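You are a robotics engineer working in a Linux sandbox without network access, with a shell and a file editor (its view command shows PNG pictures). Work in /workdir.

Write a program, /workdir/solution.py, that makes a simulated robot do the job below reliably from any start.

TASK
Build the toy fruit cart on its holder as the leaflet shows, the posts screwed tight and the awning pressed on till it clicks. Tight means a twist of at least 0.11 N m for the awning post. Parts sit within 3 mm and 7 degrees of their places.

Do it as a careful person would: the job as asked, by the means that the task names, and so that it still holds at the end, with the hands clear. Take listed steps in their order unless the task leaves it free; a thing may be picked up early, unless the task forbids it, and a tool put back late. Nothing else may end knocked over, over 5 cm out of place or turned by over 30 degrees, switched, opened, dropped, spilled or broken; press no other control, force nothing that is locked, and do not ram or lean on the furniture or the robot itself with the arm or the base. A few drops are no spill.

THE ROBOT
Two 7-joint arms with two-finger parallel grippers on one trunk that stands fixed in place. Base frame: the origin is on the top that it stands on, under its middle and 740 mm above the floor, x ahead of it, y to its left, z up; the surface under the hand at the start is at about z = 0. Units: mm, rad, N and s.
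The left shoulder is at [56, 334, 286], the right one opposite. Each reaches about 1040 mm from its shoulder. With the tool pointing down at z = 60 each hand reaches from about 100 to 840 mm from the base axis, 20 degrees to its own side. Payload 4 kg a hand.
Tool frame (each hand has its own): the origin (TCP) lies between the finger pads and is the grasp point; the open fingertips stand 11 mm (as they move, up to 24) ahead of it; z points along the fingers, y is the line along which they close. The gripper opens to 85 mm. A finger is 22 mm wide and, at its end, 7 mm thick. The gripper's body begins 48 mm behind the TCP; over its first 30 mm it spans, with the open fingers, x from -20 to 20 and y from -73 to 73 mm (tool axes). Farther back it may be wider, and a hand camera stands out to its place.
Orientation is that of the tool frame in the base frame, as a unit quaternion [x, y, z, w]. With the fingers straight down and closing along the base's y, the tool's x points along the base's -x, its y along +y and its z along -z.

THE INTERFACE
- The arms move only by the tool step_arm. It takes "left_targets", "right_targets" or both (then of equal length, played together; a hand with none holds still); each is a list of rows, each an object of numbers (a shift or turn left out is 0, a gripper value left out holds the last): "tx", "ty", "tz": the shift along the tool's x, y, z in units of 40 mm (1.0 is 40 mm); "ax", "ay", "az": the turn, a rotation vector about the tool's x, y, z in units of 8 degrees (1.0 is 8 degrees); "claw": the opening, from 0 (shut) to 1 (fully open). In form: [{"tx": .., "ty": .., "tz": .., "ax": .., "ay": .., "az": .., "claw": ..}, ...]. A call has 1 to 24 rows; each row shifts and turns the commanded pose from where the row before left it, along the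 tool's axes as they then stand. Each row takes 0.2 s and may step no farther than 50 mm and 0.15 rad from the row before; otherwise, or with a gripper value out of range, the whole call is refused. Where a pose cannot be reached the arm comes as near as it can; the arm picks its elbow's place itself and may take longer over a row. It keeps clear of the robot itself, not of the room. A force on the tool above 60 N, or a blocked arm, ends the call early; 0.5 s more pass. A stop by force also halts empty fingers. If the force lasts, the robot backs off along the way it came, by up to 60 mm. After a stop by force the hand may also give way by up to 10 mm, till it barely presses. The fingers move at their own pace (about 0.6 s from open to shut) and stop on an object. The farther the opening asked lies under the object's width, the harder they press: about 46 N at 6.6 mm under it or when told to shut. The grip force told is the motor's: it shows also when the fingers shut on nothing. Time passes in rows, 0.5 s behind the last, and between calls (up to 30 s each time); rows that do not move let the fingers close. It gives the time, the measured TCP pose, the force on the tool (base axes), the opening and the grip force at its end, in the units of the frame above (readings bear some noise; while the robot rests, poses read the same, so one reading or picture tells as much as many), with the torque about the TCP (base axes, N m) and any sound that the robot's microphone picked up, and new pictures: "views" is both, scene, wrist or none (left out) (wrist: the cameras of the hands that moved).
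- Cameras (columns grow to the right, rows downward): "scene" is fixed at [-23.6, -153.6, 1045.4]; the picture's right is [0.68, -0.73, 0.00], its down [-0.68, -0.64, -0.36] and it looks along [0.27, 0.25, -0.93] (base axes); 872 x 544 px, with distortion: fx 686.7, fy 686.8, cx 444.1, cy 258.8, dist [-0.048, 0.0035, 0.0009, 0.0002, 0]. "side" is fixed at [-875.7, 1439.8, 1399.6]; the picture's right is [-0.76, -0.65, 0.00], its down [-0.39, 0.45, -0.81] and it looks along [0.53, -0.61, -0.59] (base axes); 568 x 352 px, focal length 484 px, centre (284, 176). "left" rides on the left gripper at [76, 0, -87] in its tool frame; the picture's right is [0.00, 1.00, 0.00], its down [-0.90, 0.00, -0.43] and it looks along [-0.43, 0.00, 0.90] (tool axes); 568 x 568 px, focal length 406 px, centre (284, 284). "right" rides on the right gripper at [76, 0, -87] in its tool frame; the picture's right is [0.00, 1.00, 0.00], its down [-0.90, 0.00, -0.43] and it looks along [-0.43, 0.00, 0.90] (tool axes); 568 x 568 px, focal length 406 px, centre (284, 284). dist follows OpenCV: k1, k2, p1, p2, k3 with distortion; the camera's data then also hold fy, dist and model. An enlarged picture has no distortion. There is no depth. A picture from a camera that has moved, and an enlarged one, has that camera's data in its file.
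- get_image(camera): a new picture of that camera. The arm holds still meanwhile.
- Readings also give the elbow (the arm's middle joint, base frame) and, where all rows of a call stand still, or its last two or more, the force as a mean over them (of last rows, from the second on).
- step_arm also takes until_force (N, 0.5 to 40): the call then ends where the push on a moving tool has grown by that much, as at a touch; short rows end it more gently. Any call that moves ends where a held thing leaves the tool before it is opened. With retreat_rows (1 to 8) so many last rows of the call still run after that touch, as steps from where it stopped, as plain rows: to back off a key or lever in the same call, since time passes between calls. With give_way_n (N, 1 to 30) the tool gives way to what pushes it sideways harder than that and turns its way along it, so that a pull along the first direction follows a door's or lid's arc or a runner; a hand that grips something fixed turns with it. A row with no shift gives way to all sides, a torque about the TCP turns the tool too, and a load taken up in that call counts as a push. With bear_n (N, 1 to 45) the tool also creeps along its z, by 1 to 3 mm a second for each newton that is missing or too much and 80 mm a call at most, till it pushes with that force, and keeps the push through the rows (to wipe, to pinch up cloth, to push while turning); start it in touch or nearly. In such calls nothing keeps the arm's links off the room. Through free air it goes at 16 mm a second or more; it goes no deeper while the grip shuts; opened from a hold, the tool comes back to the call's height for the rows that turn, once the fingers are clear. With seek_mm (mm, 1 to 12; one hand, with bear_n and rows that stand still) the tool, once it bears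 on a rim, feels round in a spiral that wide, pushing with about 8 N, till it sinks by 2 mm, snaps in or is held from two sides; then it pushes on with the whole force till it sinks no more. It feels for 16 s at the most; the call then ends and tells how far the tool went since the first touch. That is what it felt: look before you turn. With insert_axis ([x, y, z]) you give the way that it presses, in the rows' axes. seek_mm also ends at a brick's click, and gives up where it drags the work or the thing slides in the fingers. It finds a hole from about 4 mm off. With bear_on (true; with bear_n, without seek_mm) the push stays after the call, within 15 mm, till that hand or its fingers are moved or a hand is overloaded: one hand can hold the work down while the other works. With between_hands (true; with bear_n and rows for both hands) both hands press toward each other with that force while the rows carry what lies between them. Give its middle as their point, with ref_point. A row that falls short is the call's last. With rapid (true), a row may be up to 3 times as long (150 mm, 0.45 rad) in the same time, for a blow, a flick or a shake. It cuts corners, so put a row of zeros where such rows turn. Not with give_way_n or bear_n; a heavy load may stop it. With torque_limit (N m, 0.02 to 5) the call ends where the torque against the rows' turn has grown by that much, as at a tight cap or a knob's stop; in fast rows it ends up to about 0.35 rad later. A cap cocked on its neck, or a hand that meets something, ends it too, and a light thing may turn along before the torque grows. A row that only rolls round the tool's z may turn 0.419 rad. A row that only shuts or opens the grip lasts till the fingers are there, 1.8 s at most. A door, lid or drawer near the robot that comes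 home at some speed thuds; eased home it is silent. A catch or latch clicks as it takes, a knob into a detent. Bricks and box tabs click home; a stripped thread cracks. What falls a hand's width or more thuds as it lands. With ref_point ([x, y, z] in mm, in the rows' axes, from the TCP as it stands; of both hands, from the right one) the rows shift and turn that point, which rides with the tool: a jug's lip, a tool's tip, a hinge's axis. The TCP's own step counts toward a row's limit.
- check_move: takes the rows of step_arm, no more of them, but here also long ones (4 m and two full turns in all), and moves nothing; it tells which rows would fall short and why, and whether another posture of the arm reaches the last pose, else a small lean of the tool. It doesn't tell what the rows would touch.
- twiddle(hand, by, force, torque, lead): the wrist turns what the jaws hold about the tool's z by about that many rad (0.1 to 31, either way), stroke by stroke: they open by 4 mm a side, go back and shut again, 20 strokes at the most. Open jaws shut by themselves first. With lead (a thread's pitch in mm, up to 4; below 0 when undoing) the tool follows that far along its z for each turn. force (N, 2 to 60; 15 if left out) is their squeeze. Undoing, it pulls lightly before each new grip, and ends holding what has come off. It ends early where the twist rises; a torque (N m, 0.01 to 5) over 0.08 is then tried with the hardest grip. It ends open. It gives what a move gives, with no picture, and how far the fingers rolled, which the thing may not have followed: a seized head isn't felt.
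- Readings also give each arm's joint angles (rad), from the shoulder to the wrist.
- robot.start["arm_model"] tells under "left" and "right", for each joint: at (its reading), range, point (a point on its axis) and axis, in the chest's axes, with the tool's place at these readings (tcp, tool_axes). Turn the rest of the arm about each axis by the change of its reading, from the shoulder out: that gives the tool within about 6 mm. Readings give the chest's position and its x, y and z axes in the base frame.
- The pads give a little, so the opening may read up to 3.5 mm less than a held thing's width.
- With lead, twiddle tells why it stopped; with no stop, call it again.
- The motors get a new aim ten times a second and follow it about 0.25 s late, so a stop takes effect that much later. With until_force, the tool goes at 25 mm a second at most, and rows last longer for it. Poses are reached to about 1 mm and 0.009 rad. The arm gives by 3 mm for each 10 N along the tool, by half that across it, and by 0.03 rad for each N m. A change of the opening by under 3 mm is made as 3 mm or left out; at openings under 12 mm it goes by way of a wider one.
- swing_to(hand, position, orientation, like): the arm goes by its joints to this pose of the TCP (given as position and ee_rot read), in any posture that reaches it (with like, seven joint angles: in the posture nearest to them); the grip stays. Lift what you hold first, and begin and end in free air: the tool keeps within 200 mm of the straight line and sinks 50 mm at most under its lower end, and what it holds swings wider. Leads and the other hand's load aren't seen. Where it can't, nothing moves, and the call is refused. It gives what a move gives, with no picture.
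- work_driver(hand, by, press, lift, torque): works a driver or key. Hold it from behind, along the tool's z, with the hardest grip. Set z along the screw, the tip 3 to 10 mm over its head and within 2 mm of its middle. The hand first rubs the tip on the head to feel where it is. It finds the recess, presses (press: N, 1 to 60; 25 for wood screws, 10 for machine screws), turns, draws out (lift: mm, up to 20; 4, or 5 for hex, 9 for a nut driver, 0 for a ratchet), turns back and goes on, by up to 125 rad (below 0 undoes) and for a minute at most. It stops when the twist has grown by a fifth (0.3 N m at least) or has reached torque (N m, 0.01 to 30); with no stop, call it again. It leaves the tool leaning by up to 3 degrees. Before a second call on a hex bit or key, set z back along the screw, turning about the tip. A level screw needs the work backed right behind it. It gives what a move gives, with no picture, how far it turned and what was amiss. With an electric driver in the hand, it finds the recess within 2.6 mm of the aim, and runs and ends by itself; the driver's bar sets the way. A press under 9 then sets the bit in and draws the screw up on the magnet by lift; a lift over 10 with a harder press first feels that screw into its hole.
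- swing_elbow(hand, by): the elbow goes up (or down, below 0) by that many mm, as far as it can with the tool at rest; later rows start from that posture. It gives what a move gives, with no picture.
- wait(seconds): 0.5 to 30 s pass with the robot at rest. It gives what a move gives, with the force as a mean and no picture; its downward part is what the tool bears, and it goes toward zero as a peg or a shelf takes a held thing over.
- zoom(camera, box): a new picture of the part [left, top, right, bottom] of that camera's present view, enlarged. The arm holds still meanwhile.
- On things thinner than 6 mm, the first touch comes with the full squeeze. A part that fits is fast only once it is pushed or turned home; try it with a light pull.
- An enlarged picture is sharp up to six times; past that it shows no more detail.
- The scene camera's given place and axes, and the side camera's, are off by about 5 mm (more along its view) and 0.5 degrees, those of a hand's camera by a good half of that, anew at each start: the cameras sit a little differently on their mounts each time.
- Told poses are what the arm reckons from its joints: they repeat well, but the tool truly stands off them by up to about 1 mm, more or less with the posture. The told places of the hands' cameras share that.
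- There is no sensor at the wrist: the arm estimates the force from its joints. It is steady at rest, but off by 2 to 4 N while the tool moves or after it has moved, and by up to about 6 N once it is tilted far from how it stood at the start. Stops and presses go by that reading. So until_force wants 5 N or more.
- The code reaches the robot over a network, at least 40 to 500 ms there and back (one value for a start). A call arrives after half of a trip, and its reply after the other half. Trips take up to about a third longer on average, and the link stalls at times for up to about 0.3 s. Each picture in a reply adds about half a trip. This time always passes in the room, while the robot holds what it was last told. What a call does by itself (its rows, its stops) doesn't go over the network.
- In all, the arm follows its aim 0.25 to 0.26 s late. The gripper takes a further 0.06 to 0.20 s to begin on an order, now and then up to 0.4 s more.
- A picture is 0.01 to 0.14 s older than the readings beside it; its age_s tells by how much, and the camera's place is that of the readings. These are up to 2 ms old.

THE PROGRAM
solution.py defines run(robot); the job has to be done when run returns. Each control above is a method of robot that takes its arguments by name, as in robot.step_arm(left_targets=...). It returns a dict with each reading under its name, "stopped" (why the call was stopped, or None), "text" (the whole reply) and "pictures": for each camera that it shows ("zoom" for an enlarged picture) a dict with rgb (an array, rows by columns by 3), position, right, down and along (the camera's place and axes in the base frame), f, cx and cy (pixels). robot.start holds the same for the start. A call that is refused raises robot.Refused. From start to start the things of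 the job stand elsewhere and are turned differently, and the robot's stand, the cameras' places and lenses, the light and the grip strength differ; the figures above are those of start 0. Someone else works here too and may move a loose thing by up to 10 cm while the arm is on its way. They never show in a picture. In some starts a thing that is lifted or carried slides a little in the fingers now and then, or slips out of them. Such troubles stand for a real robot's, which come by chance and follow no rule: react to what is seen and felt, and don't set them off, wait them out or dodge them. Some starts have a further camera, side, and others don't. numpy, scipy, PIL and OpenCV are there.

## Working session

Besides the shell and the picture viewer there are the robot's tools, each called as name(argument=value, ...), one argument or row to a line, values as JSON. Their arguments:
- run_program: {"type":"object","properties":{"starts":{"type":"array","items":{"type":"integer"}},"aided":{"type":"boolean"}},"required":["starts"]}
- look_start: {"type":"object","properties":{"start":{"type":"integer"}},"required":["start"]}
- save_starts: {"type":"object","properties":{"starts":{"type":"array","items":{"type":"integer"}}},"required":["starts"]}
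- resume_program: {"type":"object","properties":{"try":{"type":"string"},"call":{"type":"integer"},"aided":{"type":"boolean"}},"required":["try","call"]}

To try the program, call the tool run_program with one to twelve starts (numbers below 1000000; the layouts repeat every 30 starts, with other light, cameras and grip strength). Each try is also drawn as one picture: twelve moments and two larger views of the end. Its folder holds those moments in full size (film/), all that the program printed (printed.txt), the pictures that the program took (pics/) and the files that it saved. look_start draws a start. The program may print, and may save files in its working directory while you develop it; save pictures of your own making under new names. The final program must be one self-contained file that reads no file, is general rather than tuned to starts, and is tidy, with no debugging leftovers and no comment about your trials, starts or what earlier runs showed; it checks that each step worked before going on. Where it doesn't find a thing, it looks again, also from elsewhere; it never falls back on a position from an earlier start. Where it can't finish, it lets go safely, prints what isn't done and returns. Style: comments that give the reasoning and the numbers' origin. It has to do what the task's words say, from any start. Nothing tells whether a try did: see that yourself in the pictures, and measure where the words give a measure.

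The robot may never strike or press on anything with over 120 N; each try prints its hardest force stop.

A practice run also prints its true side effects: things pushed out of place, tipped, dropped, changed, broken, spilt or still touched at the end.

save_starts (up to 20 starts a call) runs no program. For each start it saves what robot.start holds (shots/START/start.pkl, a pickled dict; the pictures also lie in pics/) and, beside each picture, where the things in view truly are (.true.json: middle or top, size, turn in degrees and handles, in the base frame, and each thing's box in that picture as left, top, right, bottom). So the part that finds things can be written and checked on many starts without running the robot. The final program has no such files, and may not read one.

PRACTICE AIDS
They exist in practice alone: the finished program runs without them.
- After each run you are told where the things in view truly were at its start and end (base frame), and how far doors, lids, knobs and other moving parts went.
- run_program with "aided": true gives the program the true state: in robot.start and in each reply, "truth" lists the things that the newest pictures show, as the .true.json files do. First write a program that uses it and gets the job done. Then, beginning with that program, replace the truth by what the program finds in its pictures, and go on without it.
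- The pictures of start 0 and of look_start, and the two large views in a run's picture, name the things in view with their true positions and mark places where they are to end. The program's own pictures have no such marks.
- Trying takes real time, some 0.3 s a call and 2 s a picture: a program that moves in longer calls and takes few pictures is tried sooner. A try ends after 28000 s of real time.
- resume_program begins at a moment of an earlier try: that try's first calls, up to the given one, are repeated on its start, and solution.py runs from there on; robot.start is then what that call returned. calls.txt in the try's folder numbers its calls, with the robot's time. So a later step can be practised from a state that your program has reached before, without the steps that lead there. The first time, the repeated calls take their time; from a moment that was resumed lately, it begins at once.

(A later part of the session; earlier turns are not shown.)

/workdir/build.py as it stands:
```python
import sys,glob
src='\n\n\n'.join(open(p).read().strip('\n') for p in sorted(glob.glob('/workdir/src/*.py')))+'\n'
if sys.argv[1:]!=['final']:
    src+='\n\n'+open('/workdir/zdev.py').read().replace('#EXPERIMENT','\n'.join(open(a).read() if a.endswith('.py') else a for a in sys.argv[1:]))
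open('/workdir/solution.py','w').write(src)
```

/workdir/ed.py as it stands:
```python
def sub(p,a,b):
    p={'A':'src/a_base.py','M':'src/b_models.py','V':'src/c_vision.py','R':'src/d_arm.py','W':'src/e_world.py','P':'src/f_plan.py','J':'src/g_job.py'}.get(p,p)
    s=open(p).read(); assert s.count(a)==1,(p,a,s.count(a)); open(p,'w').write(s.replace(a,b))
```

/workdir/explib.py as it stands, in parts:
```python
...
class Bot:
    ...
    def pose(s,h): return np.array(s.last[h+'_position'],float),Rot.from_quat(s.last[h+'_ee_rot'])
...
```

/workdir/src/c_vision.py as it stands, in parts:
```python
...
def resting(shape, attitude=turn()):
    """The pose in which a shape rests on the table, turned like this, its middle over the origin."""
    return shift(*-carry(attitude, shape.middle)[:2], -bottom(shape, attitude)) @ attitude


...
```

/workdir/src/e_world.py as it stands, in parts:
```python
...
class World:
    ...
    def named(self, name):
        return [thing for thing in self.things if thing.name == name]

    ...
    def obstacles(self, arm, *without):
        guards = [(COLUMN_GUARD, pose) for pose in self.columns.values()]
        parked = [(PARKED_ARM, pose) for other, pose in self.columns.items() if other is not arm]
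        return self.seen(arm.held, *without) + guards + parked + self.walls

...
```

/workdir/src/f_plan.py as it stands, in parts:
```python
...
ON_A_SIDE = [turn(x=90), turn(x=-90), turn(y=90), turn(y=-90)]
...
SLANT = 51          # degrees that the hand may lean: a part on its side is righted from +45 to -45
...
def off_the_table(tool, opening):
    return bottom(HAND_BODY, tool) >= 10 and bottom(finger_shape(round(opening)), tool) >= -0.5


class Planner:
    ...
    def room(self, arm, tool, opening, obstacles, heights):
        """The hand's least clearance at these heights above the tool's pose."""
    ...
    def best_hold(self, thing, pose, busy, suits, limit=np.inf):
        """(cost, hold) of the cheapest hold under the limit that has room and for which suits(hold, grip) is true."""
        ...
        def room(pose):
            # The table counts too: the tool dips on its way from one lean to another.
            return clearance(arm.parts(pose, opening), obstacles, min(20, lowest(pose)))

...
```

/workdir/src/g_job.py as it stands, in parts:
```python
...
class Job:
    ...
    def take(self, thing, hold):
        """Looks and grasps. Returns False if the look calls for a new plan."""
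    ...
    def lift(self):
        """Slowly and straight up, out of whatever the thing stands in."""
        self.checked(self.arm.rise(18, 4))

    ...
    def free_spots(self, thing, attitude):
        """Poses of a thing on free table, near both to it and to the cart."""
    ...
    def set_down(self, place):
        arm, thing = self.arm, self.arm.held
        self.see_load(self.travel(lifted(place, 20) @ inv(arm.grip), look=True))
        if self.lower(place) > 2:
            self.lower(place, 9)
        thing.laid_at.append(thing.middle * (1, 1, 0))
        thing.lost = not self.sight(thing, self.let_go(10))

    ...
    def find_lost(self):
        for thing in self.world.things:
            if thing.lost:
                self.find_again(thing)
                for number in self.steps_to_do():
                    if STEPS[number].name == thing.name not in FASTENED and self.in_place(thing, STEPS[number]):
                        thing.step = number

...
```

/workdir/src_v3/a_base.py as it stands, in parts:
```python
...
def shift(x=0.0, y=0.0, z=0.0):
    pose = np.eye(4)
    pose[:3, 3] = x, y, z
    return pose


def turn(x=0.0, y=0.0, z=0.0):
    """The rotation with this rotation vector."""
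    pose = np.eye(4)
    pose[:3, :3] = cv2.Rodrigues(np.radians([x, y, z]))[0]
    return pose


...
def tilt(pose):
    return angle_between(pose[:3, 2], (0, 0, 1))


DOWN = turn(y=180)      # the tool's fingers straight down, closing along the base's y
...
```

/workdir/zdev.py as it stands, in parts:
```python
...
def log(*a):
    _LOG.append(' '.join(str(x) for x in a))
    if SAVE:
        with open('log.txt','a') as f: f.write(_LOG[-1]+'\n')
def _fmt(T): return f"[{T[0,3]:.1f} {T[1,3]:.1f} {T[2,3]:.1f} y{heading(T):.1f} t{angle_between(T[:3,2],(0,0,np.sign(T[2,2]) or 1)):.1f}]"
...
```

```bash
cd /workdir && python3 - <<'E'
from ed import sub
sub('P','''LYING = {"post": [turn(y=-90)], "sign": ON_A_SIDE[:2], "wheels": ON_A_SIDE[:2],
''','''LYING = {"post": [turn(y=-90)], "sign": ON_A_SIDE[:2], "wheels": ON_A_SIDE[:2], "handle": ON_A_SIDE[2:],
''')
E
cat > x_flip.py <<'E'
def _flip(job,name,attitude):
    thing=job.world.named(name)[0]; places={}
    def suits(hold,grip):
        tool=resting(thing.shape,attitude)@inv(grip)
        if not(tilt(tool@DOWN)<SLANT and off_the_table(tool,hold.opening)): return False
        ob=job.world.obstacles(hold.arm,thing)
        places[hold]=next((p for p in islice(job.free_spots(thing,attitude),300) if job.planner.room(hold.arm,p@inv(grip),hold.opening,ob,(0,30,70))>8),None)
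        return places[hold] is not None
    for _ in range(3):
        _,hold=job.planner.best_hold(thing,thing.pose,job.arm,suits)
        if job.take(thing,hold): job.lift(); job.set_down(places[hold]); return
_work=Job.work
def _w(job):
    t=job.world.named('handle')[0]
    _flip(job,'handle',turn(y=90)); log('FLIP1',_fmt(t.pose),t.pose[2,:3],t.lost); job.find_lost()
    _flip(job,'handle',turn(y=180)); log('FLIP2',_fmt(t.pose),t.pose[2,:3],t.lost)
    m=t.middle; t.pose=shift(m[0]+20,m[1]-15,50); t.lost=True; t.laid_at=[]
    _fit3=Job.fit
    def stop(self,n):
        if n>3: raise RuntimeError('dev stop: done')
        log('   handle up',t.pose[2,2].round(2)); return _fit3(self,n)
    Job.fit=stop
    _work(job)
Job.work=_w
E
python3 build.py x_flip.py; for r in 067_start1048 067_start1000 067_start368; do awk -v r=$r '/^#/{n=$1} /^== fit 3/{print r,n,$0}' runs/$r/log.txt | head -1; done
```

```text
067_start1048 #97 == fit 3
067_start1000 #83 == fit 3
067_start368 #107 == fit 3
```

resume_program(
  try="067_start1048",
  call=97,
)

```text
start 1048: the program ran to its end; ended at 334 s after 22 calls; force stops 0; side effects: none; picture: runs/069_start1048/film.png
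truly, at the start (base frame, mm): cart chassis middle [315.0, 220.0, 21.0], turned -86.0 degrees; wheel set middle [414.0, 328.0, 25.0], turned 39.0 degrees; wheel set middle [371.0, 44.0, 27.0], turned -75.0 degrees; pull handle middle [191.0, 159.0, 8.0], turned -145.0 degrees; cart deck middle [439.0, -135.0, 5.0], turned -99.0 degrees; purple fruit punnet middle [645.0, -207.0, 15.0], turned 14.0 degrees; orange fruit punnet middle [263.0, -10.0, 15.0], turned 90.0 degrees; green fruit punnet middle [299.0, -359.0, 15.0], turned 79.0 degrees; fruit sign middle [462.0, 51.0, 25.0], turned -105.0 degrees; awning post middle [331.0, -267.0, 55.0], turned -68.0 degrees; awning post middle [481.0, -473.0, 55.0], turned -86.0 degrees; striped awning middle [500.0, -340.0, 18.0], turned -90.0 degrees; wheel rest middle [428.0, 219.0, 15.0], turned -73.0 degrees; leaflet middle [619.0, 70.0, 133.0], turned -90.0 degrees; sign rest middle [462.0, 51.0, 7.0], turned -105.0 degrees; taped carton middle [650.0, 420.0, 55.0], turned -88.0 degrees
truly, at the end (base frame, mm): cart chassis middle [345.0, -70.0, 37.0], turned -91.0 degrees; wheel set middle [346.0, -120.0, 30.0], turned 89.0 degrees; wheel set middle [346.0, -20.0, 30.0], turned 90.0 degrees; pull handle middle [170.0, 95.0, 8.0], turned -2.0 degrees; cart deck middle [439.0, -135.0, 5.0], turned -99.0 degrees; purple fruit punnet middle [645.0, -207.0, 15.0], turned 14.0 degrees; orange fruit punnet middle [263.0, -10.0, 15.0], turned 90.0 degrees; green fruit punnet middle [299.0, -359.0, 15.0], turned 79.0 degrees; fruit sign middle [462.0, 51.0, 25.0], turned -105.0 degrees; awning post middle [331.0, -267.0, 55.0], turned -68.0 degrees; awning post middle [481.0, -473.0, 55.0], turned -86.0 degrees;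 striped awning middle [500.0, -340.0, 18.0], turned -90.0 degrees; wheel rest middle [428.0, 219.0, 15.0], turned -73.0 degrees; sign rest middle [462.0, 51.0, 7.0], turned -105.0 degrees; leaflet middle [619.0, 70.0, 133.0], turned -90.0 degrees
EXC AttributeError("'NoneType' object has no attribute 'arm'")
```

```bash
cd /workdir && r=$(ls runs | tail -1); echo $r; awk '/^#/{n=$1} /^(==|!!|PRINT|FLIP|   handle|   (find_near|sight|sits_right) handle|Trace|.*Error)/{print n,$0}' runs/$r/log.txt | sed 's/ d\[[^]]*\]//' | cut -c1-130 | head -60
```

```text
069_start1048
 == take handle[160.7 135.7 0.0 y-144.6 t0.0] left lean-40 pitch0 flip0 ((-35, 0, 5.6), 2.6, 0, 11) o25
#5    sight handle [163.6 138.8 0.6 y-144.8 t0.3] share 0.69 score 120.29 fit0
#9 == set_down 
#18    sight handle [198.6 93.3 10.7 y169.9 t87.7] share 0.39 score 13.06 fit3
#18 FLIP1 [202.2 89.8 10.4 y-36.7 t89.7] [-1.   -0.    0.01] True
#18 == find_again handle[202.2 89.8 10.4 y-36.7 t89.7]
#18 == find_near handle[202.2 89.8 10.4 y-36.7 t89.7] 
#22    find_near handle [198.3 93.4 10.6 y123.9 t86.8] share 0.18 score 60.10 fit15
#22    find_near handle [202.6 93.5 1.3 y-2.2 t0.7] share 0.72 score 373.59 fit16
#22 == take handle[202.6 93.6 1.3 y-2.2 t1.2] 
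#22 Traceback (most recent call last):
#22 AttributeError: 'NoneType' object has no attribute 'arm'
```

```bash
cd /workdir && ls && wc -l src/*.py && grep -n "LYING\|ON_A_SIDE" src/*.py | head -20 && cat x_flip.py
```

```text
a1.py
ba.py
build.py
bv.py
c1.py
c2.py
cases
casts.pkl
cs.py
cs2.py
d1.py
d2.py
dev.py
e1.py
e2.py
e3.py
e4.py
e5.py
e6.py
e7.py
ed.py
ex.py
ex2.py
explib.py
final_v1.py
final_v2.py
final_v3.py
fitgeo.py
geo.py
grid.py
js.py
lg.sh
m1.py
mkcases.py
mksnap.py
montage.py
o1.py
p1.py
pics
pk.py
q1.py
q10.py
q11.py
q12.py
q13.py
q14.py
q15.py
q16.py
q17.py
q18.py
q19.py
q2.py
q20.py
q21.py
q22.py
q23.py
q24.py
q25.py
q26.py
q27.py
q28.py
q29.py
q3.py
q30.py
q31.py
q32.py
q33.py
q34.py
q35.py
q36.py
q37.py
q38.py
q4.py
q5.py
q6.py
q7.py
q8.py
q9.py
r1.py
recs.py
rect.py
refit.py
rp.py
runs
s1.py
s2.py
s3.py
s4.py
sf.py
sg.py
sg2.py
sg3.py
shots
sl.py
sl2.py
sl3.py
solution.py
src
src_v3
st.sh
start0
t1.py
t10.py
t2.py
t3.py
t4.py
t5.py
t6.py
t7.py
t8.py
t9.py
tc.py
truth.py
tt.py
v
x1.py
x2.py
x3.py
x4.py
x_flip.py
x_press.py
x_scan.py
x_self.py
x_sign.py
x_survey.py
zdev.py
   231 src/a_base.py
   140 src/b_models.py
   550 src/c_vision.py
   173 src/d_arm.py
   148 src/e_world.py
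   292 src/f_plan.py
   699 src/g_job.py
  2233 total
src/f_plan.py:86:ON_A_SIDE = [turn(x=90), turn(x=-90), turn(y=90), turn(y=-90)]
src/f_plan.py:87:LYING = {"post": [turn(y=-90)], "sign": ON_A_SIDE[:2], "wheels": ON_A_SIDE[:2], "handle": ON_A_SIDE[2:],
src/f_plan.py:88:         "purple": ON_A_SIDE, "orange": ON_A_SIDE, "green": ON_A_SIDE}
src/g_job.py:170:        fits = self.world.tumbled(thing, views).fits(spot, LYING.get(thing.name, [])) if len(views) > 1 else []
src/g_job.py:318:            better = [turn()] if tilt(place) < 135 else LYING[thing.name]
src/g_job.py:364:        for wish in [([turn()], step), ([turn()],)] + [(ways.get(thing.name, []),) for ways in (LYING, HEAD_DOWN)]:
src/g_job.py:625:            attitudes = [turn()] + LYING.get(thing.name, []) + HEAD_DOWN.get(thing.name, [])
def _flip(job,name,attitude):
    thing=job.world.named(name)[0]; places={}
    def suits(hold,grip):
        tool=resting(thing.shape,attitude)@inv(grip)
        if not(tilt(tool@DOWN)<SLANT and off_the_table(tool,hold.opening)): return False
        ob=job.world.obstacles(hold.arm,thing)
        places[hold]=next((p for p in islice(job.free_spots(thing,attitude),300) if job.planner.room(hold.arm,p@inv(grip),hold.opening,ob,(0,30,70))>8),None)
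        return places[hold] is not None
    for _ in range(3):
        _,hold=job.planner.best_hold(thing,thing.pose,job.arm,suits)
        if job.take(thing,hold): job.lift(); job.set_down(places[hold]); return
_work=Job.work
def _w(job):
    t=job.world.named('handle')[0]
    _flip(job,'handle',turn(y=90)); log('FLIP1',_fmt(t.pose),t.pose[2,:3],t.lost); job.find_lost()
    _flip(job,'handle',turn(y=180)); log('FLIP2',_fmt(t.pose),t.pose[2,:3],t.lost)
    m=t.middle; t.pose=shift(m[0]+20,m[1]-15,50); t.lost=True; t.laid_at=[]
    _fit3=Job.fit
    def stop(self,n):
        if n>3: raise RuntimeError('dev stop: done')
        log('   handle up',t.pose[2,2].round(2)); return _fit3(self,n)
    Job.fit=stop
    _work(job)
Job.work=_w
```

```bash
cd /workdir && cat src/f_plan.py
```

```text
# ---------------------------------------------------------------- the leaflet's steps

class Step(NamedTuple):
    name: str
    place: np.ndarray   # in the cart's frame, which is that of the chassis
    entry: float        # how far above its place the part first meets the cart
    guides: tuple       # the parts that it goes into, and is aimed by
    aside: float        # how far to the side the part has to be held for these to show
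    skirt: float = 0.0  # how far its rim hangs below the face that meets the cart


ON_HOLDER = shift(z=16)
STEPS = [Step("chassis", np.eye(4), 10, ("holder",), 65),
         Step("wheels", shift(-50, 0, 14), 10, ("chassis",), 0),
         Step("wheels", shift(50, 0, 14), 10, ("chassis",), 0),
         Step("handle", shift(-80, 0, 4.5), 36.5, ("chassis",), 35),
         Step("deck", shift(z=21), 20, ("chassis",), 70),
         Step("post", shift(-80, 0, 26), 15, ("chassis", "deck"), 35),
         Step("post", shift(80, 0, 26), 15, ("chassis", "deck"), 35),
         Step("purple", shift(-44, 0, 26), 5, ("deck",), 55),
         Step("orange", shift(0, 0, 26), 5, ("deck",), 55),
         Step("green", shift(44, 0, 26), 5, ("deck",), 55),
         Step("awning", shift(z=111), 10, ("post",), 90, 14.3),
         Step("sign", shift(z=133), 14, ("awning",), 30)]

# These are turned or pressed home, along the tool's own axis. Till then they rest up to so far above their
# seats: a post on the start of its thread, the awning on its catch. Let go any higher, a post may topple.
FASTENED = {"post": 8.5, "awning": 7.0}
LIDS = ("deck", "awning")       # these shut the earlier parts in

# Turns about the upright that leave a part as it is, where these are not 0 and 180 degrees.
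SYMMETRY = {"chassis": (0,), "handle": (0,), "post": range(0, 360, 30)}

# The parts that keep some play across the cart. For each: the spot at which it is pushed, its half width there,
# and how far that spot goes for each mm that the part's middle does (the handle swings about its eye).
PLAY = {"wheels": ((0, 0, 0), 41.3, 1.0), "handle": ((-64, 0, 5.6), 22, 64 / 33)}

# The room that the finished cart takes up, down to the table.
CART_ZONE = Shape(Solid(block((-75, 75), 41, (-15, 60))), Solid(block((-158, 122), 29, (-15, 60))))


@lru_cache(maxsize=None)
def guide_shape(names):
    """These parts of the cart as one shape in the cart's frame."""
    members = [(SHAPES[step.name], step.place) for step in STEPS if step.name in names]
    return joined(members or [(SHAPES["holder"], inv(ON_HOLDER))])


# ---------------------------------------------------------------- ways to hold the parts

class Grip(NamedTuple):
    centre: tuple       # between the faces that the pads press on, in the part's frame
    depth: float        # how far the fingertips reach beyond that
    yaw: float          # at 0 the fingers close along the part's y
    width: float
    cost: float = 0.0
    steady: bool = True     # enough to fit the part with; else it serves only to move it
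    roll: float = 0.0       # at 90 the fingers close along the part's z

    @property
    def frame(self):
        return shift(*self.centre) @ turn(z=self.yaw) @ turn(x=self.roll)


# The fingertips stay above the wheels that flank the deck.
PUNNET_GRIPS = [Grip((0, 0, 12.5), 0, 0, 44), Grip((0, 0, 12.5), 2.5, 90, 40, 10, False)]

# A wheel set is best held by one wheel, as its rest flanks the sleeve. The sign is held by its
# ends, so that it faces the camera.
GRIPS = {"chassis": [Grip((x, 0, 12), 5, 0, 58, abs(x)) for x in (0, -12, 12, -30, 30)],
         "wheels": [Grip((0, s * 36, 0), -9.5, 0, 10.2) for s in BOTH] + [Grip((0, 0, 0), 6.5, 90, 12, 10)]
         + [Grip((0, s * 36, 0), 9, 90, 50, 30) for s in BOTH],
         "handle": [Grip((x, 0, 5.6), 2.6, 0, 11, abs(x + 35)) for x in (-35, -27)]
         + [Grip((-64, 0, 5.6), 2.6, 0, 44, 25, False), Grip((0, 0, 7.4), 4.4, 0, 21.8, 35, False)],
         "deck": [Grip((x, 0, 2.1), 1.9, 0, 58, abs(x)) for x in (0, -10, 10, -25, 25, -45, 45)]
         + [Grip((x, 0, 2.1), 1.9, 0, 58, 75, False) for x in (-75, 75)],
         "post": [Grip((0, 0, 84), 12, yaw, 16) for yaw in range(0, 180, 30)]
         + [Grip((0, 0, z), depth, 0, 16, 15, False) for z in (60, 35) for depth in (12, 4)]
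         + [Grip((0, 0, 8), 6, 0, 21.6, 40, False)],
         "purple": PUNNET_GRIPS, "orange": PUNNET_GRIPS, "green": PUNNET_GRIPS,
         "awning": [Grip((x, 0, 27.6), 4.6, 0, 19.8, abs(x)) for x in (0, -18, 18)],
         "sign": [Grip((0, 0, 25), 7, 90, 57.6), Grip((0, 0, 0), 7, 90, 30, 20, False)]
         + [Grip((x, 0, 20.5), 7, 0, 41.1, 10 + abs(x), False, 90) for x in (0, -10, 10)]}

# Besides upright, the ways in which a part that fell over can be laid on the table.
ON_A_SIDE = [turn(x=90), turn(x=-90), turn(y=90), turn(y=-90)]
LYING = {"post": [turn(y=-90)], "sign": ON_A_SIDE[:2], "wheels": ON_A_SIDE[:2], "handle": ON_A_SIDE[2:],
         "purple": ON_A_SIDE, "orange": ON_A_SIDE, "green": ON_A_SIDE}
HEAD_DOWN = {name: [turn(x=180)] for name in ("purple", "orange", "green")}

# A flat part that stands on an edge is pushed over. These are the faces that it may then come to lie on.
UNDERSIDES = {name: [(0, 0, -1)] for name in ("chassis", "handle", "deck", "awning")}
UNDERSIDES["sign"] = [(0, s, 0) for s in BOTH]

SLANT = 51          # degrees that the hand may lean: a part on its side is righted from +45 to -45
LEANS = [s * lean for lean in (8, 16, 24, 32, 40, 45, 49) for s in BOTH] + [0]
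RELEASE = 4.0       # mm that the fingers open to let go: the cart leaves little room


class Hold(NamedTuple):
    """One way to take a thing."""
    arm: Arm
    grip: Grip
    flip: float         # 0 or 180: on which side the camera is
    lean: float         # about the fingers' closing line
    pitch: float        # the same, by as much as the part has fallen over
    opening: float

    def tool(self, pose):
        """The tool's pose for a thing at this pose.

        A leaning pad (22 wide) is raised so that its corner goes no lower on the thing, nor into the table.
        On a part that lies flat only that corner bites, and so it is brought over the grip's centre."""
        grip, lean = self.grip, math.radians(self.lean)
        flat = tilt(pose) > 30 and carry(pose, grip.centre)[2] < 12
        tips = (pose @ grip.frame @ turn(y=self.pitch) @ shift(z=11 * abs(math.sin(lean)) - grip.depth)
                @ turn(z=self.flip) @ DOWN @ shift(8 * math.sin(2 * lean) * flat) @ turn(y=self.lean))
        lowest = tips[2, 3] - 11 * abs(tips[2, 0]) - (grip.width / 2 + 7) * abs(tips[2, 1])
        return lifted(tips, max(0.0, 0.2 - lowest)) @ shift(z=-tip_reach(grip.width))

    def look_height(self, thing, pose):
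        """How far above the grasp the fingertips are 25 mm over the thing."""
        tips = carry(self.tool(pose), (0, 0, tip_reach(self.grip.width)))[2]
        return carry(pose, thing.shape.corners)[:, 2].max() + 25 - tips


def off_the_table(tool, opening):
    return bottom(HAND_BODY, tool) >= 10 and bottom(finger_shape(round(opening)), tool) >= -0.5


class Planner:
    """Chooses holds and paths that keep the hand clear of all that the world knows of."""

    def __init__(self, world, arms):
        self.world, self.arms = world, arms

    def reaches(self, arm, *poses):
        """Are the poses in reach? Behind a leaning hand the forearm (100 mm thick) is as low as the leaflet's top."""
        def clear(forearm):
            return forearm is not None and all(leaflet.shape.gap(carry(inv(leaflet.pose), forearm), 70) > 60
                                               for leaflet in self.world.named("leaflet"))

        return all(clear(arm.forearm(pose)) for pose in poses)

    def room(self, arm, tool, opening, obstacles, heights):
        """The hand's least clearance at these heights above the tool's pose."""
        least = 12.0
        for height in heights:
            pose = lifted(tool, height)
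            if not (self.reaches(arm, pose) and off_the_table(pose, opening)):
                return -np.inf
            least = clearance([(finger_shape(round(opening)), pose), (HAND_BODY, pose)], obstacles, least)
            if least < 0:
                break
        return least

    def holds(self, thing, pose, busy):
        """All holds in reach with their costs, the cheapest first: upright, and by the arm that is out already."""
        options = []
        for arm, grip, flip, lean in product(self.arms, GRIPS[thing.name], (0, 180), LEANS):
            up = (pose @ grip.frame)[2]
            pitch = math.degrees(math.atan2(up[0], up[2]))
            hold = Hold(arm, grip, flip, lean, pitch if abs(pitch) > 30 else 0, 0)
            tool = hold.tool(pose)
            slant = tilt(tool @ DOWN)
            angles = arm.posture(tool) if slant < SLANT and abs(tool[2, 1]) < 0.5 else None
            if angles is not None and all(old[:4] != hold[:4] for old in thing.failures):
                cost = grip.cost + 0.6 * (abs(lean) + slant) + 40 * max(0.0, 1.0 - angles[3]) + 8 * (arm is not busy)
                for old in thing.failures:
                    cost += 10 * ((old.arm is arm) + (old.grip == grip) + (old[:3] == hold[:3]))
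                options += [(cost + extra, hold._replace(opening=max(grip.width + spare, 14)))
                            for spare, extra in ((14, 0), (8, 8))]
        return sorted(options, key=lambda option: option[0])

    def room_to_take(self, thing, pose, hold):
        tool, top = hold.tool(pose), hold.look_height(thing, pose)
        own = self.room(hold.arm, tool, hold.opening, [(thing.shape, pose)], (0, top / 4))
        if own < 0:
            return own
        return self.room(hold.arm, tool, hold.opening, self.world.obstacles(hold.arm, thing), (0, top / 2, top))

    def goal_for(self, thing, hold, grip, step, cart):
        """The turn of the part on its place with which it can be fitted as it sits in the tool, or None."""
        if tilt(grip @ DOWN) > (12 if thing.name in FASTENED else SLANT):
            return None
        obstacles, best = self.world.obstacles(hold.arm, thing), (np.inf, None)
        for yaw in SYMMETRY.get(thing.name, (0, 180)):
            pose = cart @ step.place @ turn(z=yaw) @ inv(grip)
            # The camera looks towards the tool's -x: the middle of the cart should lie that way.
            cost = (inv(pose) @ cart)[0, 3] + 0.05 * abs(hold.arm.polar(pose)[5] - 180)
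            heights = 0, step.entry, step.entry + 45
            if cost < best[0] and self.room(hold.arm, pose, hold.grip.width + RELEASE, obstacles, heights) > -1:
                best = cost, turn(z=yaw)
        return best[1]

    def best_hold(self, thing, pose, busy, suits, limit=np.inf):
        """(cost, hold) of the cheapest hold under the limit that has room and for which suits(hold, grip) is true."""
        best = limit, None
        for cost, hold in self.holds(thing, pose, busy):
            if cost >= best[0]:
                break
            room = self.room_to_take(thing, pose, hold)
            cost += 5 * max(0.0, 7 - room)
            if room > 1 and cost < best[0] and suits(hold, inv(hold.tool(pose)) @ pose):
                best = cost, hold
        return best

    def drag(self, thing):
        """(arm, tool pose, move) with which the shut fingers, set on a thing, draw it into the open; or None."""
        others = self.world.seen(thing) + self.world.walls

        def gap(move):
            return clearance([(thing.shape, move @ thing.pose)], others, 60)

        now = gap(shift())
        ways = [way for way in (carry(turn(z=bearing), (1, 0, 0)) for bearing in range(0, 360, 20))
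                if gap(shift(*70 * way)) > now + 10 and all(gap(shift(*mm * way)) > now - 1 for mm in (5, 15, 30, 50))]
        moves = sorted((shift(*70 * way) for way in ways), key=gap, reverse=True)[:5]
        # Spots on its upper side, from the middle outward: drawn from there it turns least.
        eye = thing.middle + (0, 0, 1e4)
        rays = unit(np.array(sorted(product(range(-40, 41, 8), range(-40, 41, 8), [-1e4]), key=norm)))
        far = cast_all([(thing.shape, thing.pose)], eye, rays, -2)[0]
        spots = [eye + ray * (length - 2) for ray, length in zip(rays, far) if moves and length < np.inf]
        for lean, spot, yaw, arm in product((0, 20, -20, 40, -40), spots, range(0, 360, 30), self.arms):
            tool = over(*spot, yaw) @ turn(y=lean) @ shift(11 * np.sign(lean), 0, -tip_reach(0))
            obstacles = self.world.obstacles(arm, thing)
            if self.room(arm, tool, 0, obstacles, (0, 12, 25)) > 3:
                for move in moves:
                    if all(self.room(arm, pose, 0, obstacles, (0, 25)) > 3 for pose in arm.arc(tool, move @ tool)):
                        return arm, tool, move
        return None

    def route(self, arm, goal, opening):
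        """Poses that lead up, round the arm's base and down to the goal with room to spare, or None."""
        obstacles = self.world.obstacles(arm)

        def lowest(pose):
            return min(bottom(*part) for part in arm.parts(pose, opening))

        def room(pose):
            # The table counts too: the tool dips on its way from one lean to another.
            return clearance(arm.parts(pose, opening), obstacles, min(20, lowest(pose)))

        def porch(pose):
            """A pose near this one from which the hand can rise freely.

            The mast and the arms' bases overhang the table, and a wrist that leans far soon reaches its stop."""
            need = min(5, room(pose) - 2)
            tcp, lean = pose[:3, 3], unit(np.cross(pose[:3, 2], (0, 0, -1))) * tilt(pose @ DOWN)
            sidesteps = [(0, 0)] + list(product((20, 45, 80), range(0, 360, 45)))
            for ease, (reach, bearing) in product((0, 0.5, 1), sidesteps):
                out = (shift(*tcp + carry(turn(z=bearing), (reach, 0, 0.4 * reach + 80 * ease)))
                       @ turn(*ease * lean) @ shift(*-tcp) @ pose)
                steps, shaft = arm.arc(pose, out), [arm.raised(out, z) for z in np.arange(out[2, 3] + 30, 400, 40)]
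                if (self.reaches(arm, *steps, *shaft) and all(room(step) > 12 for step in shaft)
                        and all(room(step) > need for step in steps)):
                    return out
            return pose

        def cruise(start, end):
            # A load goes as low as it can, where a slip does least harm. An empty hand goes over the height of a post.
            floor = 0 if distance(start, end)[0] < 100 else 40 if arm.held else 130
            least = max(pose[2, 3] + floor - lowest(pose) for pose in (start, end))
            usual = least if arm.held and floor else max(least, start[2, 3], end[2, 3])
            levels = np.r_[np.arange(usual, least, -30), np.arange(usual, 440, 15)]
            ends = room(start) - 2, room(end) - 2
            for margin, z in product((15, 6), sorted(levels, key=lambda z: abs(z - usual))):
                corners = [start, arm.raised(start, z), arm.raised(end, z), end]
                legs = [arm.arc(a, b) for a, b in zip(corners, corners[1:])]
                needs = min(margin, ends[0]), margin, min(margin, ends[1])
                if (self.reaches(arm, *legs[1]) and room(corners[1]) > margin
                        and all(room(pose) > need for leg, need in zip(legs, needs) for pose in leg)):
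                    return corners
            return None

        def way(start, end):
            corners = cruise(start, end) or cruise(porch(start), porch(end))
            return corners and [start, *corners, end]

        def in_the_open(pose):
            return arm.from_polar(np.r_[arm.polar(arm.ready)[:5], arm.polar(pose)[5]])

        # Where the hand has no room to roll on its way, it goes out into the open for that.
        corners = way(arm.aim, goal)
        if not corners:
            out, back = way(arm.aim, in_the_open(arm.aim)), way(in_the_open(goal), goal)
            if not (out and back):
                return None
            corners = out + back
        # The arm lags behind its aim; a row at rest keeps it from cutting the corner.
        return [pose for a, b in zip(corners, corners[1:]) if max(distance(a, b)) > 0.5
                for pose in arm.arc(a, b) + [b]] or [goal]
```

```bash
cd /workdir && sed -n 1,380p src/g_job.py
```

```text
# ---------------------------------------------------------------- the job

# How far off a pose may be, as three shifts and three turns.
ON_TABLE = (10, 10, 0.7, 0.7, 0.7, 6)
JUST_SEEN = (2, 2, 1, 1.5, 1.5, 2)
AS_GRASPED = (0.35, 0.5, 0.2, 0.7, 0.4, 1)
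SLID = (4, 0.5, 4, 0.7, 5, 0.7)         # the pads fix a part along their closing line, but it can slide between them
FIXED = (1.5, 1.5, 0.7, 0.2, 0.2, 0.5)  # it has not moved, but the arm's own error changes with its posture
ON_HOLDER_PINS = (2.5, 2.5, 0.7, 0.4, 0.8, 2)
ON_CART = (3, 3, 2, 2, 2, 3)

# The share of a thing's outline that has to show for a fit to be believed: on the bare table, and between
# the fingers or on the cart, where shade and glare spoil many edges. A wrong pose gets about 0.15 by chance.
IN_THE_OPEN, CROWDED = 0.5, 0.27

# Where a part that met a rim is tried next, in mm from its aim, along and across the cart.
PECKS = [(0, 0), (0, 0.6), (0, -0.6), (0.7, 0), (-0.7, 0), (0.6, 1.1), (-0.6, -1.1), (-0.6, 1.1), (0.6, -1.1)]

ADRIFT = 1.5    # mm across the cart; the rest of the task's 3 mm is left for play along it and errors of measuring
PATIENCE = 12   # so many troubles end the job
ROUNDS = 80     # and so do so many attempts at steps: twelve are needed, and a few to clear the way or true up


class Job:
    def __init__(self, robot):
        self.robot = robot
        self.arms = [Arm(robot, "left"), Arm(robot, "right")]
        self.world = World(self.arms)
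        self.planner = Planner(self.world, self.arms)
        self.arm = None         # the arm at work; the other one is parked
        self.cart = None        # the cart's frame, as the hand at work last saw it
        self.unsure = False     # something went wrong since the cart was last inspected

    # -- getting about

    def park(self):
        """Folds the arm up over its own base, out of the other's way."""
        self.travel(over(320, self.arm.side * 190, 380, self.arm.side * 135))
        self.arm.swing(self.arm.from_polar((-self.arm.side * 12, 170, 660, 0, -60, 180)))
        self.arm = None

    def use(self, arm):
        if arm is not self.arm:
            if self.arm:
                self.park()
            arm.swing(arm.ready)
            self.arm = arm

    def checked(self, reply):
        """Raises Trouble if the load is gone or the move was cut short."""
        self.check_load(reply)
        if reply["stopped"]:
            raise Trouble(f"a move was stopped: {reply['stopped']}")
        return reply

    def check_load(self, reply):
        arm, thing = self.arm, self.arm.held
        if thing and (arm.opening < 3 or "left the tool" in (reply["stopped"] or "")):
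            arm.held, thing.lost = None, True
            raise Trouble(f"the {thing.name} slipped out of the fingers")
        if thing and arm.opening < arm.held_width - 3.5:
            arm.held_width = arm.opening
            raise Trouble(f"the fingers slid to a narrower part of the {thing.name}")

    def travel(self, goal, opening=None, look=False):
        arm = self.arm
        arm.lift_elbow()
        widest = arm.opening if opening is None else max(opening, arm.opening)
        way = self.planner.route(arm, goal, widest)
        if not way:
            raise Trouble("there is no clear way for the hand")
        # The elbow drifts most while the hand leans far, so that such a way is gone piece by piece.
        while len(way) > 8 and max(tilt(pose @ DOWN) for pose in way) > 30:
            self.checked(arm.play(way[:8], opening))
            arm.lift_elbow(15)
            way = way[8:]
        reply = self.checked(arm.play(way, opening, look))
        if distance(arm.pose, goal)[0] > 8:
            raise Trouble("the arm fell short of its goal")
        return arm.view(reply) if look else None

    def can_look_from(self, pose):
        room = self.planner.room(self.arm, pose, 85, self.world.obstacles(self.arm), (0,))
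        return room > 11 and self.planner.route(self.arm, pose, 85)

    def viewpoint(self, spot, z, roll):
        """A pose in reach and clear of things from which the camera looks at about this spot, or None."""
        arm = self.arm
        for inward, lean in product((0, 0.15, 0.3, 0.45), (0, 15)):
            x, y = spot[:2] + inward * (arm.ready[:2, 3] - spot[:2])
            polar = arm.polar(over(x, y, z, 0))
            polar[5] = roll
            # The camera stands 76 mm out and looks 25 degrees inward.
            polar = arm.polar(arm.from_polar(polar) @ shift(0.4 * (z - spot[2]) - 40))
            polar[1], polar[4], polar[5] = np.clip(polar[1], 250, 620), lean * np.sign(400 - polar[1]), roll
            pose = arm.from_polar(polar)
            if self.can_look_from(pose):
                return pose
        return None

    def look_round(self, spot, z, rolls=(60, 180, 300)):
        """Pictures of a spot from several sides."""
        poses = (self.viewpoint(spot, z, roll) for roll in rolls)
        return [self.travel(pose, 85, look=True) for pose in poses if pose is not None]

    def look_everywhere(self):
        """Yields one spot on the table after another, with pictures of it."""
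        for arm in sorted(self.arms, key=lambda arm: arm is not self.arm):
            self.use(arm)
            for x, y in ((300, 60), (450, 150), (450, 400), (200, 450), (120, 150)):
                spot = np.array([x, arm.side * y, 0.0])
                views = self.look_round(spot, 330, (100, 260))
                if views:
                    yield spot, views

    # -- finding things

    def survey(self):
        """Each hand looks ahead, at its far corner, outward, back and inward; then the scene camera has a free view."""
        views = []
        for arm in sorted(self.arms, key=lambda arm: abs(arm.pose[1, 3])):
            arm.rise(390 - arm.pose[2, 3], 35, opening=85)
            self.use(arm)
            for x, y, yaw in ((290, 200, 0), (420, 300, 40), (330, 200, 90), (330, 170, 180), (380, 270, 270)):
                views.append(self.travel(over(x, arm.side * y, 380, arm.side * yaw), look=True))
            arm.hue = balance(views[-5:])
            self.park()
        picture = self.robot.get_image(camera="scene")["pictures"]["scene"]
        views.append(View(picture, camera_of(picture)))
        balance(views[-1:])
        self.world.find_table(views)
        missing, more = self.world.take_stock(views), self.look_everywhere()
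        while missing:
            _, views = next(more, (None, None))
            if views is None:
                raise Trouble("not found: " + ", ".join(missing))
            missing = self.world.take_stock(views)

    def calibrate(self):
        """Looks at the holder from three sides, for the camera's true seat and the holder's handle end."""
        arm, holder = self.arm, self.world.named("holder")[0]
        views = []
        for yaw, z in ((90, 250), (90, 140), (180, 170), (270, 140), (270, 250)):
            pose = over(*holder.pose[:2, 3], z, arm.side * yaw) @ shift(0.3 * (z - 100) - 10)
            views.append(self.travel(pose, 85, look=True))
        arm.correction, pose = calibrate(holder.shape, holder.pose, views, self.world.seen(holder))
        holder.pose = max(pose, pose @ turn(z=180), key=lambda pose: sum(lettering(view, pose) for view in views))
        self.cart = holder.pose @ ON_HOLDER

    def sight(self, thing, view):
        """Measures a loose thing where it was last known. Tells whether it is there."""
        others, z = self.world.seen(thing), thing.pose[2, 3]
        level = min(standing(thing.name)[2, 3], resting(thing.shape)[2, 3], key=lambda level: abs(level - z))
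        if tilt(thing.pose) < 5 and abs(z - level) < 3:
            pose = shift(*thing.pose[:2, 3], level) @ turn(z=heading(thing.pose))
            fit = measure(thing.shape, pose, [view], others, ON_TABLE, (18, 3, 1.5, 1))
        else:
            fit = measure(thing.shape, thing.pose, [view], others, JUST_SEEN, (3, 2, 1))
        if thing.name in NEAR_TWINS:
            twin = measure(thing.shape, fit.pose @ turn(z=NEAR_TWINS[thing.name]), [view], others, JUST_SEEN, (2, 1, 1))
            fit = max(fit, twin, key=lambda fit: fit.score)
        if fit.share > IN_THE_OPEN:
            thing.put(fit.pose)
        return fit.share > IN_THE_OPEN

    def find_near(self, thing, spot):
        """Looks for a thing all round a spot, whichever way up it lies. Tells whether it was found."""
        views = self.look_round(spot * (1, 1, 0), 230)
        others = self.world.seen(thing)
        fits = self.world.tumbled(thing, views).fits(spot, LYING.get(thing.name, [])) if len(views) > 1 else []
        fits.append(measure(thing.shape, thing.pose, views, others, ON_CART, (4, 2, 1)))    # it may not have gone far
        for pose in self.world.look_for(thing.name, views, without=[thing], near=spot) if views else ():
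            fits += [measure(thing.shape, pose @ turn(z=yaw), views, others, (3, 3, 2, 3, 3, 5), (4, 2, 1))
                     for yaw in {0, NEAR_TWINS.get(thing.name, 0)}]
        # A flat part's outline also fits upside down, sunk in the table; and an all but hidden pose proves nothing.
        fits = [fit for fit in fits if bottom(thing.shape, fit.pose) > -2.5
                and fit.count > 0.035 * len(views) * len(thing.shape.edges)]
        fit = max(fits, key=lambda fit: fit.score, default=None)
        if fit and fit.share > IN_THE_OPEN:
            thing.put(fit.pose)
            thing.failures = []
        return not thing.lost

    def find_again(self, thing):
        """Looks for a thing that was dropped or moved: first near its last place, then all over the table."""
        if self.find_near(thing, thing.middle):
            return
        for spot, views in self.look_everywhere():
            spot = self.world.tumbled(thing, views).lump(spot)
            if spot is not None and self.world.on_table(spot) and self.find_near(thing, spot):
                return
        raise Trouble(f"the {thing.name} cannot be found")

    def see_load(self, view):
        """Measures how the part sits in the fingers. Tells whether that worked.

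        One picture tells a small thing's distance poorly. So the part is taken to sit about as it was
        grasped, unless its edges fit clearly better where it has slid or swung to between the pads."""
        arm, thing = self.arm, self.arm.held
        others, pads = self.world.seen(thing), arm.pose @ shift(z=tip_reach(arm.held_width) - 6)

        def swung(angle):
            pose = pads @ turn(y=angle) @ inv(pads) @ thing.pose
            return measure(thing.shape, pose, [view], others, SLID, (10, 2, 1, 1), arm.pose)

        firm = measure(thing.shape, thing.pose, [view], others, AS_GRASPED, (3, 2, 1, 1), pads)
        fits = [swung(0)]
        if max(firm.share, fits[0].share) < 0.5:
            fits += [fit for s in BOTH for angle in (12, 25, 40, 55, 70) if (fit := swung(s * angle)).share > 0.6]
        fit = max(fits, key=lambda fit: fit.score)
        # The sign's printed border mimics its edges; only its true outline counts as proof.
        if fit.score < 1.25 * firm.score or thing.name == "sign" and fit.count < 1.2 * firm.count:
            fit = firm
        if fit.share > CROWDED:
            arm.grip, thing.pose = inv(arm.pose) @ fit.pose, fit.pose
        return fit.share > CROWDED

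    def see_cart(self, views, guides):
        """Measures the cart by these of its parts; all that is on it moves along. Tells whether that worked.

        Each fit starts afresh from the holder, which is fixed, so that a poor one does not mislead the next."""
        holder = self.world.named("holder")[0]
        members = [thing for thing in self.world.things if thing.name in guides and (thing.on_cart or thing is holder)]
        level = shift(*holder.pose[:2, 3]) @ turn(z=heading(holder.pose)) @ ON_HOLDER
        fit = measure(guide_shape(guides), level, views, self.world.seen(*members), ON_HOLDER_PINS, (8, 2, 1, 1))
        if fit.share > CROWDED:
            for thing in self.world.things:
                if thing.on_cart:
                    thing.pose = fit.pose @ inv(self.cart) @ thing.pose
            self.cart = fit.pose
        return fit.share > CROWDED

    def place_of(self, thing, step):
        """The step's place, turned as nearly as may be like the thing."""
        return min((self.cart @ step.place @ turn(z=yaw) for yaw in SYMMETRY.get(thing.name, (0, 180))),
                   key=lambda place: distance(place, thing.pose)[1])

    def in_place(self, thing, step, above=0.0):
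        """Is the thing in the step's place, or up to so much above it? The task allows 3 mm and 7 degrees."""
        off = untwist(inv(self.place_of(thing, step)) @ thing.pose)
        off[2] = max(off[2] - above, 0)     # it cannot be lower than its seat, though it may seem so
        off[5] *= thing.name != "post"
        return norm(off[:3]) < 2.7 and norm(off[3:]) < 6.5

    def sits_right(self, thing, step, views):
        """Measures a part that should be in the step's place. Tells whether it is."""
        fit = measure(thing.shape, self.place_of(thing, step), views, self.world.seen(thing), ON_CART, (4, 2, 1))
        thing.put(fit.pose)
        return fit.share > CROWDED and self.in_place(thing, step)

    # -- taking and putting down

    def take(self, thing, hold):
        """Looks and grasps. Returns False if the look calls for a new plan."""
        self.use(hold.arm)
        arm, planned = hold.arm, thing.pose
        thing.failures.append(hold)
        pose = lifted(hold.tool(planned), hold.look_height(thing, planned))
        if not self.sight(thing, self.travel(pose, hold.opening, look=True)):
            thing.lost = True
            self.find_again(thing)
            return False
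        if thing.name == "post":
            thing.pose = thing.pose @ turn(z=heading(inv(thing.pose) @ planned))
        mm, degrees = distance(planned, thing.pose)
        if mm > 15 or degrees > 12 or self.planner.room_to_take(thing, thing.pose, hold) < 1:
            thing.failures.pop()
            return False
        tool, top = hold.tool(thing.pose), hold.look_height(thing, thing.pose)
        self.checked(arm.line(lifted(tool, top - 13)))
        arm.line(tool, 4, until_force=10)
        if arm.pose[2, 3] > tool[2, 3] + 2:
            arm.rise(top)
            raise Trouble(f"the fingers met something on their way to the {thing.name}")
        arm.open_to(0)
        if not -3 < arm.opening - hold.grip.width < 1.5:
            width = arm.opening
            arm.open_to(max(hold.opening, width + 6))
            arm.rise(top)
            raise Trouble(f"the fingers closed to {width:.1f} mm on the {thing.name}")
        # The pads have centred it between them and squared it up.
        arm.held, arm.held_width, arm.grip = thing, arm.opening, inv(arm.pose) @ thing.pose
        arm.grip[1, 3] = (inv(tool) @ thing.pose)[1, 3]
        return True

    def lift(self):
        """Slowly and straight up, out of whatever the thing stands in."""
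        self.checked(self.arm.rise(18, 4))

    def let_go(self, spare):
        """Opens the fingers, draws them up and returns a picture of what they left."""
        arm, thing = self.arm, self.arm.held
        arm.held, thing.failures = None, []
        arm.open_to(max(arm.held_width + spare, 13))
        arm.rise(8, 4)
        return arm.view(arm.rise(max(10, thing.top - arm.pose[2, 3] + 50), 15, look=True))

    def free_spots(self, thing, attitude):
        """Poses of a thing on free table, near both to it and to the cart."""
        obstacles = self.world.seen(thing) + self.world.walls + [(CART_ZONE, self.cart)]
        spots = np.array(list(product(np.arange(120, 520, 30), np.arange(-420, 421, 30), [0])))
        spots = [spot for spot in spots
                 if self.world.on_table(spot, 100) and all(norm(spot - old) > 50 for old in thing.laid_at)]
        spots.sort(key=lambda spot: norm(spot - thing.middle) + 0.5 * norm(spot - self.cart[:3, 3]))
        places = (shift(*spot) @ turn(z=heading(self.cart) + yaw) @ resting(thing.shape, attitude)
                  for spot in spots for yaw in range(0, 360, 45))
        return (place for place in places if clearance([(thing.shape, place)], obstacles) > 25)

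    def spot_for(self, thing, arm, grip, opening, attitudes, step=None):
        """A free spot on which the thing can be set down as it sits in the tool, and then be got on with."""
        def allows(attitude, grip, opening, slant):
            tool = resting(thing.shape, attitude) @ inv(grip)
            return tilt(tool @ DOWN) < slant and off_the_table(tool, opening)

        def promising(place):
            if tilt(place) < 1:
                return step is None or self.direct_hold(thing, place, step, arm, 30)[1]
            better = [turn()] if tilt(place) < 135 else LYING[thing.name]
            return self.planner.best_hold(thing, place, arm, lambda hold, grip: any(
                allows(attitude, grip, hold.opening, SLANT - 4) for attitude in better), 100)[1]

        obstacles = self.world.obstacles(arm, thing)
        for attitude in attitudes:
            if allows(attitude, grip, opening, SLANT):
                roomy = (place for place in islice(self.free_spots(thing, attitude), 300)
                         if self.planner.room(arm, place @ inv(grip), opening, obstacles, (0, 30, 70)) > 8)
                for place in filter(promising, islice(roomy, 40)):
                    return place
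        return None

    def direct_hold(self, thing, pose, step, busy, limit=np.inf):
        """The best hold that serves both to take the thing and to fit it, with its cost."""
        def suits(hold, grip):
            return (hold.grip.steady and not hold.pitch
                    and self.planner.goal_for(thing, hold, grip, step, self.cart) is not None)

        return self.planner.best_hold(thing, pose, busy, suits, limit)

    def lower(self, goal, force=6):
        """Lowers the load till it bears on something. Returns how far it then is above its goal."""
        arm = self.arm
        self.check_load(arm.line(lifted(goal, -2.5) @ inv(arm.grip), 2, until_force=force))
        return arm.held.pose[2, 3] - goal[2, 3]

    def set_down(self, place):
        arm, thing = self.arm, self.arm.held
        self.see_load(self.travel(lifted(place, 20) @ inv(arm.grip), look=True))
        if self.lower(place) > 2:
            self.lower(place, 9)
        thing.laid_at.append(thing.middle * (1, 1, 0))
        thing.lost = not self.sight(thing, self.let_go(10))

    def move_aside(self, thing, step=None):
        """Moves a thing to a free spot: out of the cart's way, or to where it can be held for its step.

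        What has fallen over is set upright, by a quarter turn at a time. Where the hand has no room
        to lean for that, it is first laid elsewhere just as it lies."""
        places = {}

        def suits(hold, grip):
            places[hold] = self.spot_for(thing, hold.arm, grip, hold.opening, *wish)
            return places[hold] is not None

        for wish in [([turn()], step), ([turn()],)] + [(ways.get(thing.name, []),) for ways in (LYING, HEAD_DOWN)]:
            _, hold = self.planner.best_hold(thing, thing.pose, self.arm, suits)
            if hold:
                if self.take(thing, hold):
                    self.lift()
                    self.set_down(places[hold])
                return
        try:
            if not self.tip_over(thing):
                self.draw_out(thing)
        finally:
            thing.lost = True       # a second look may show it otherwise
            thing.laid_at.append(thing.middle * (1, 1, 0))
        raise Trouble(f"the {thing.name} could not be taken as it lay")

    def push(self, thing, spot, move):
        """Pushes at a spot on a thing with the shut fingers, the hand leaning back. Tells whether it had room."""
```

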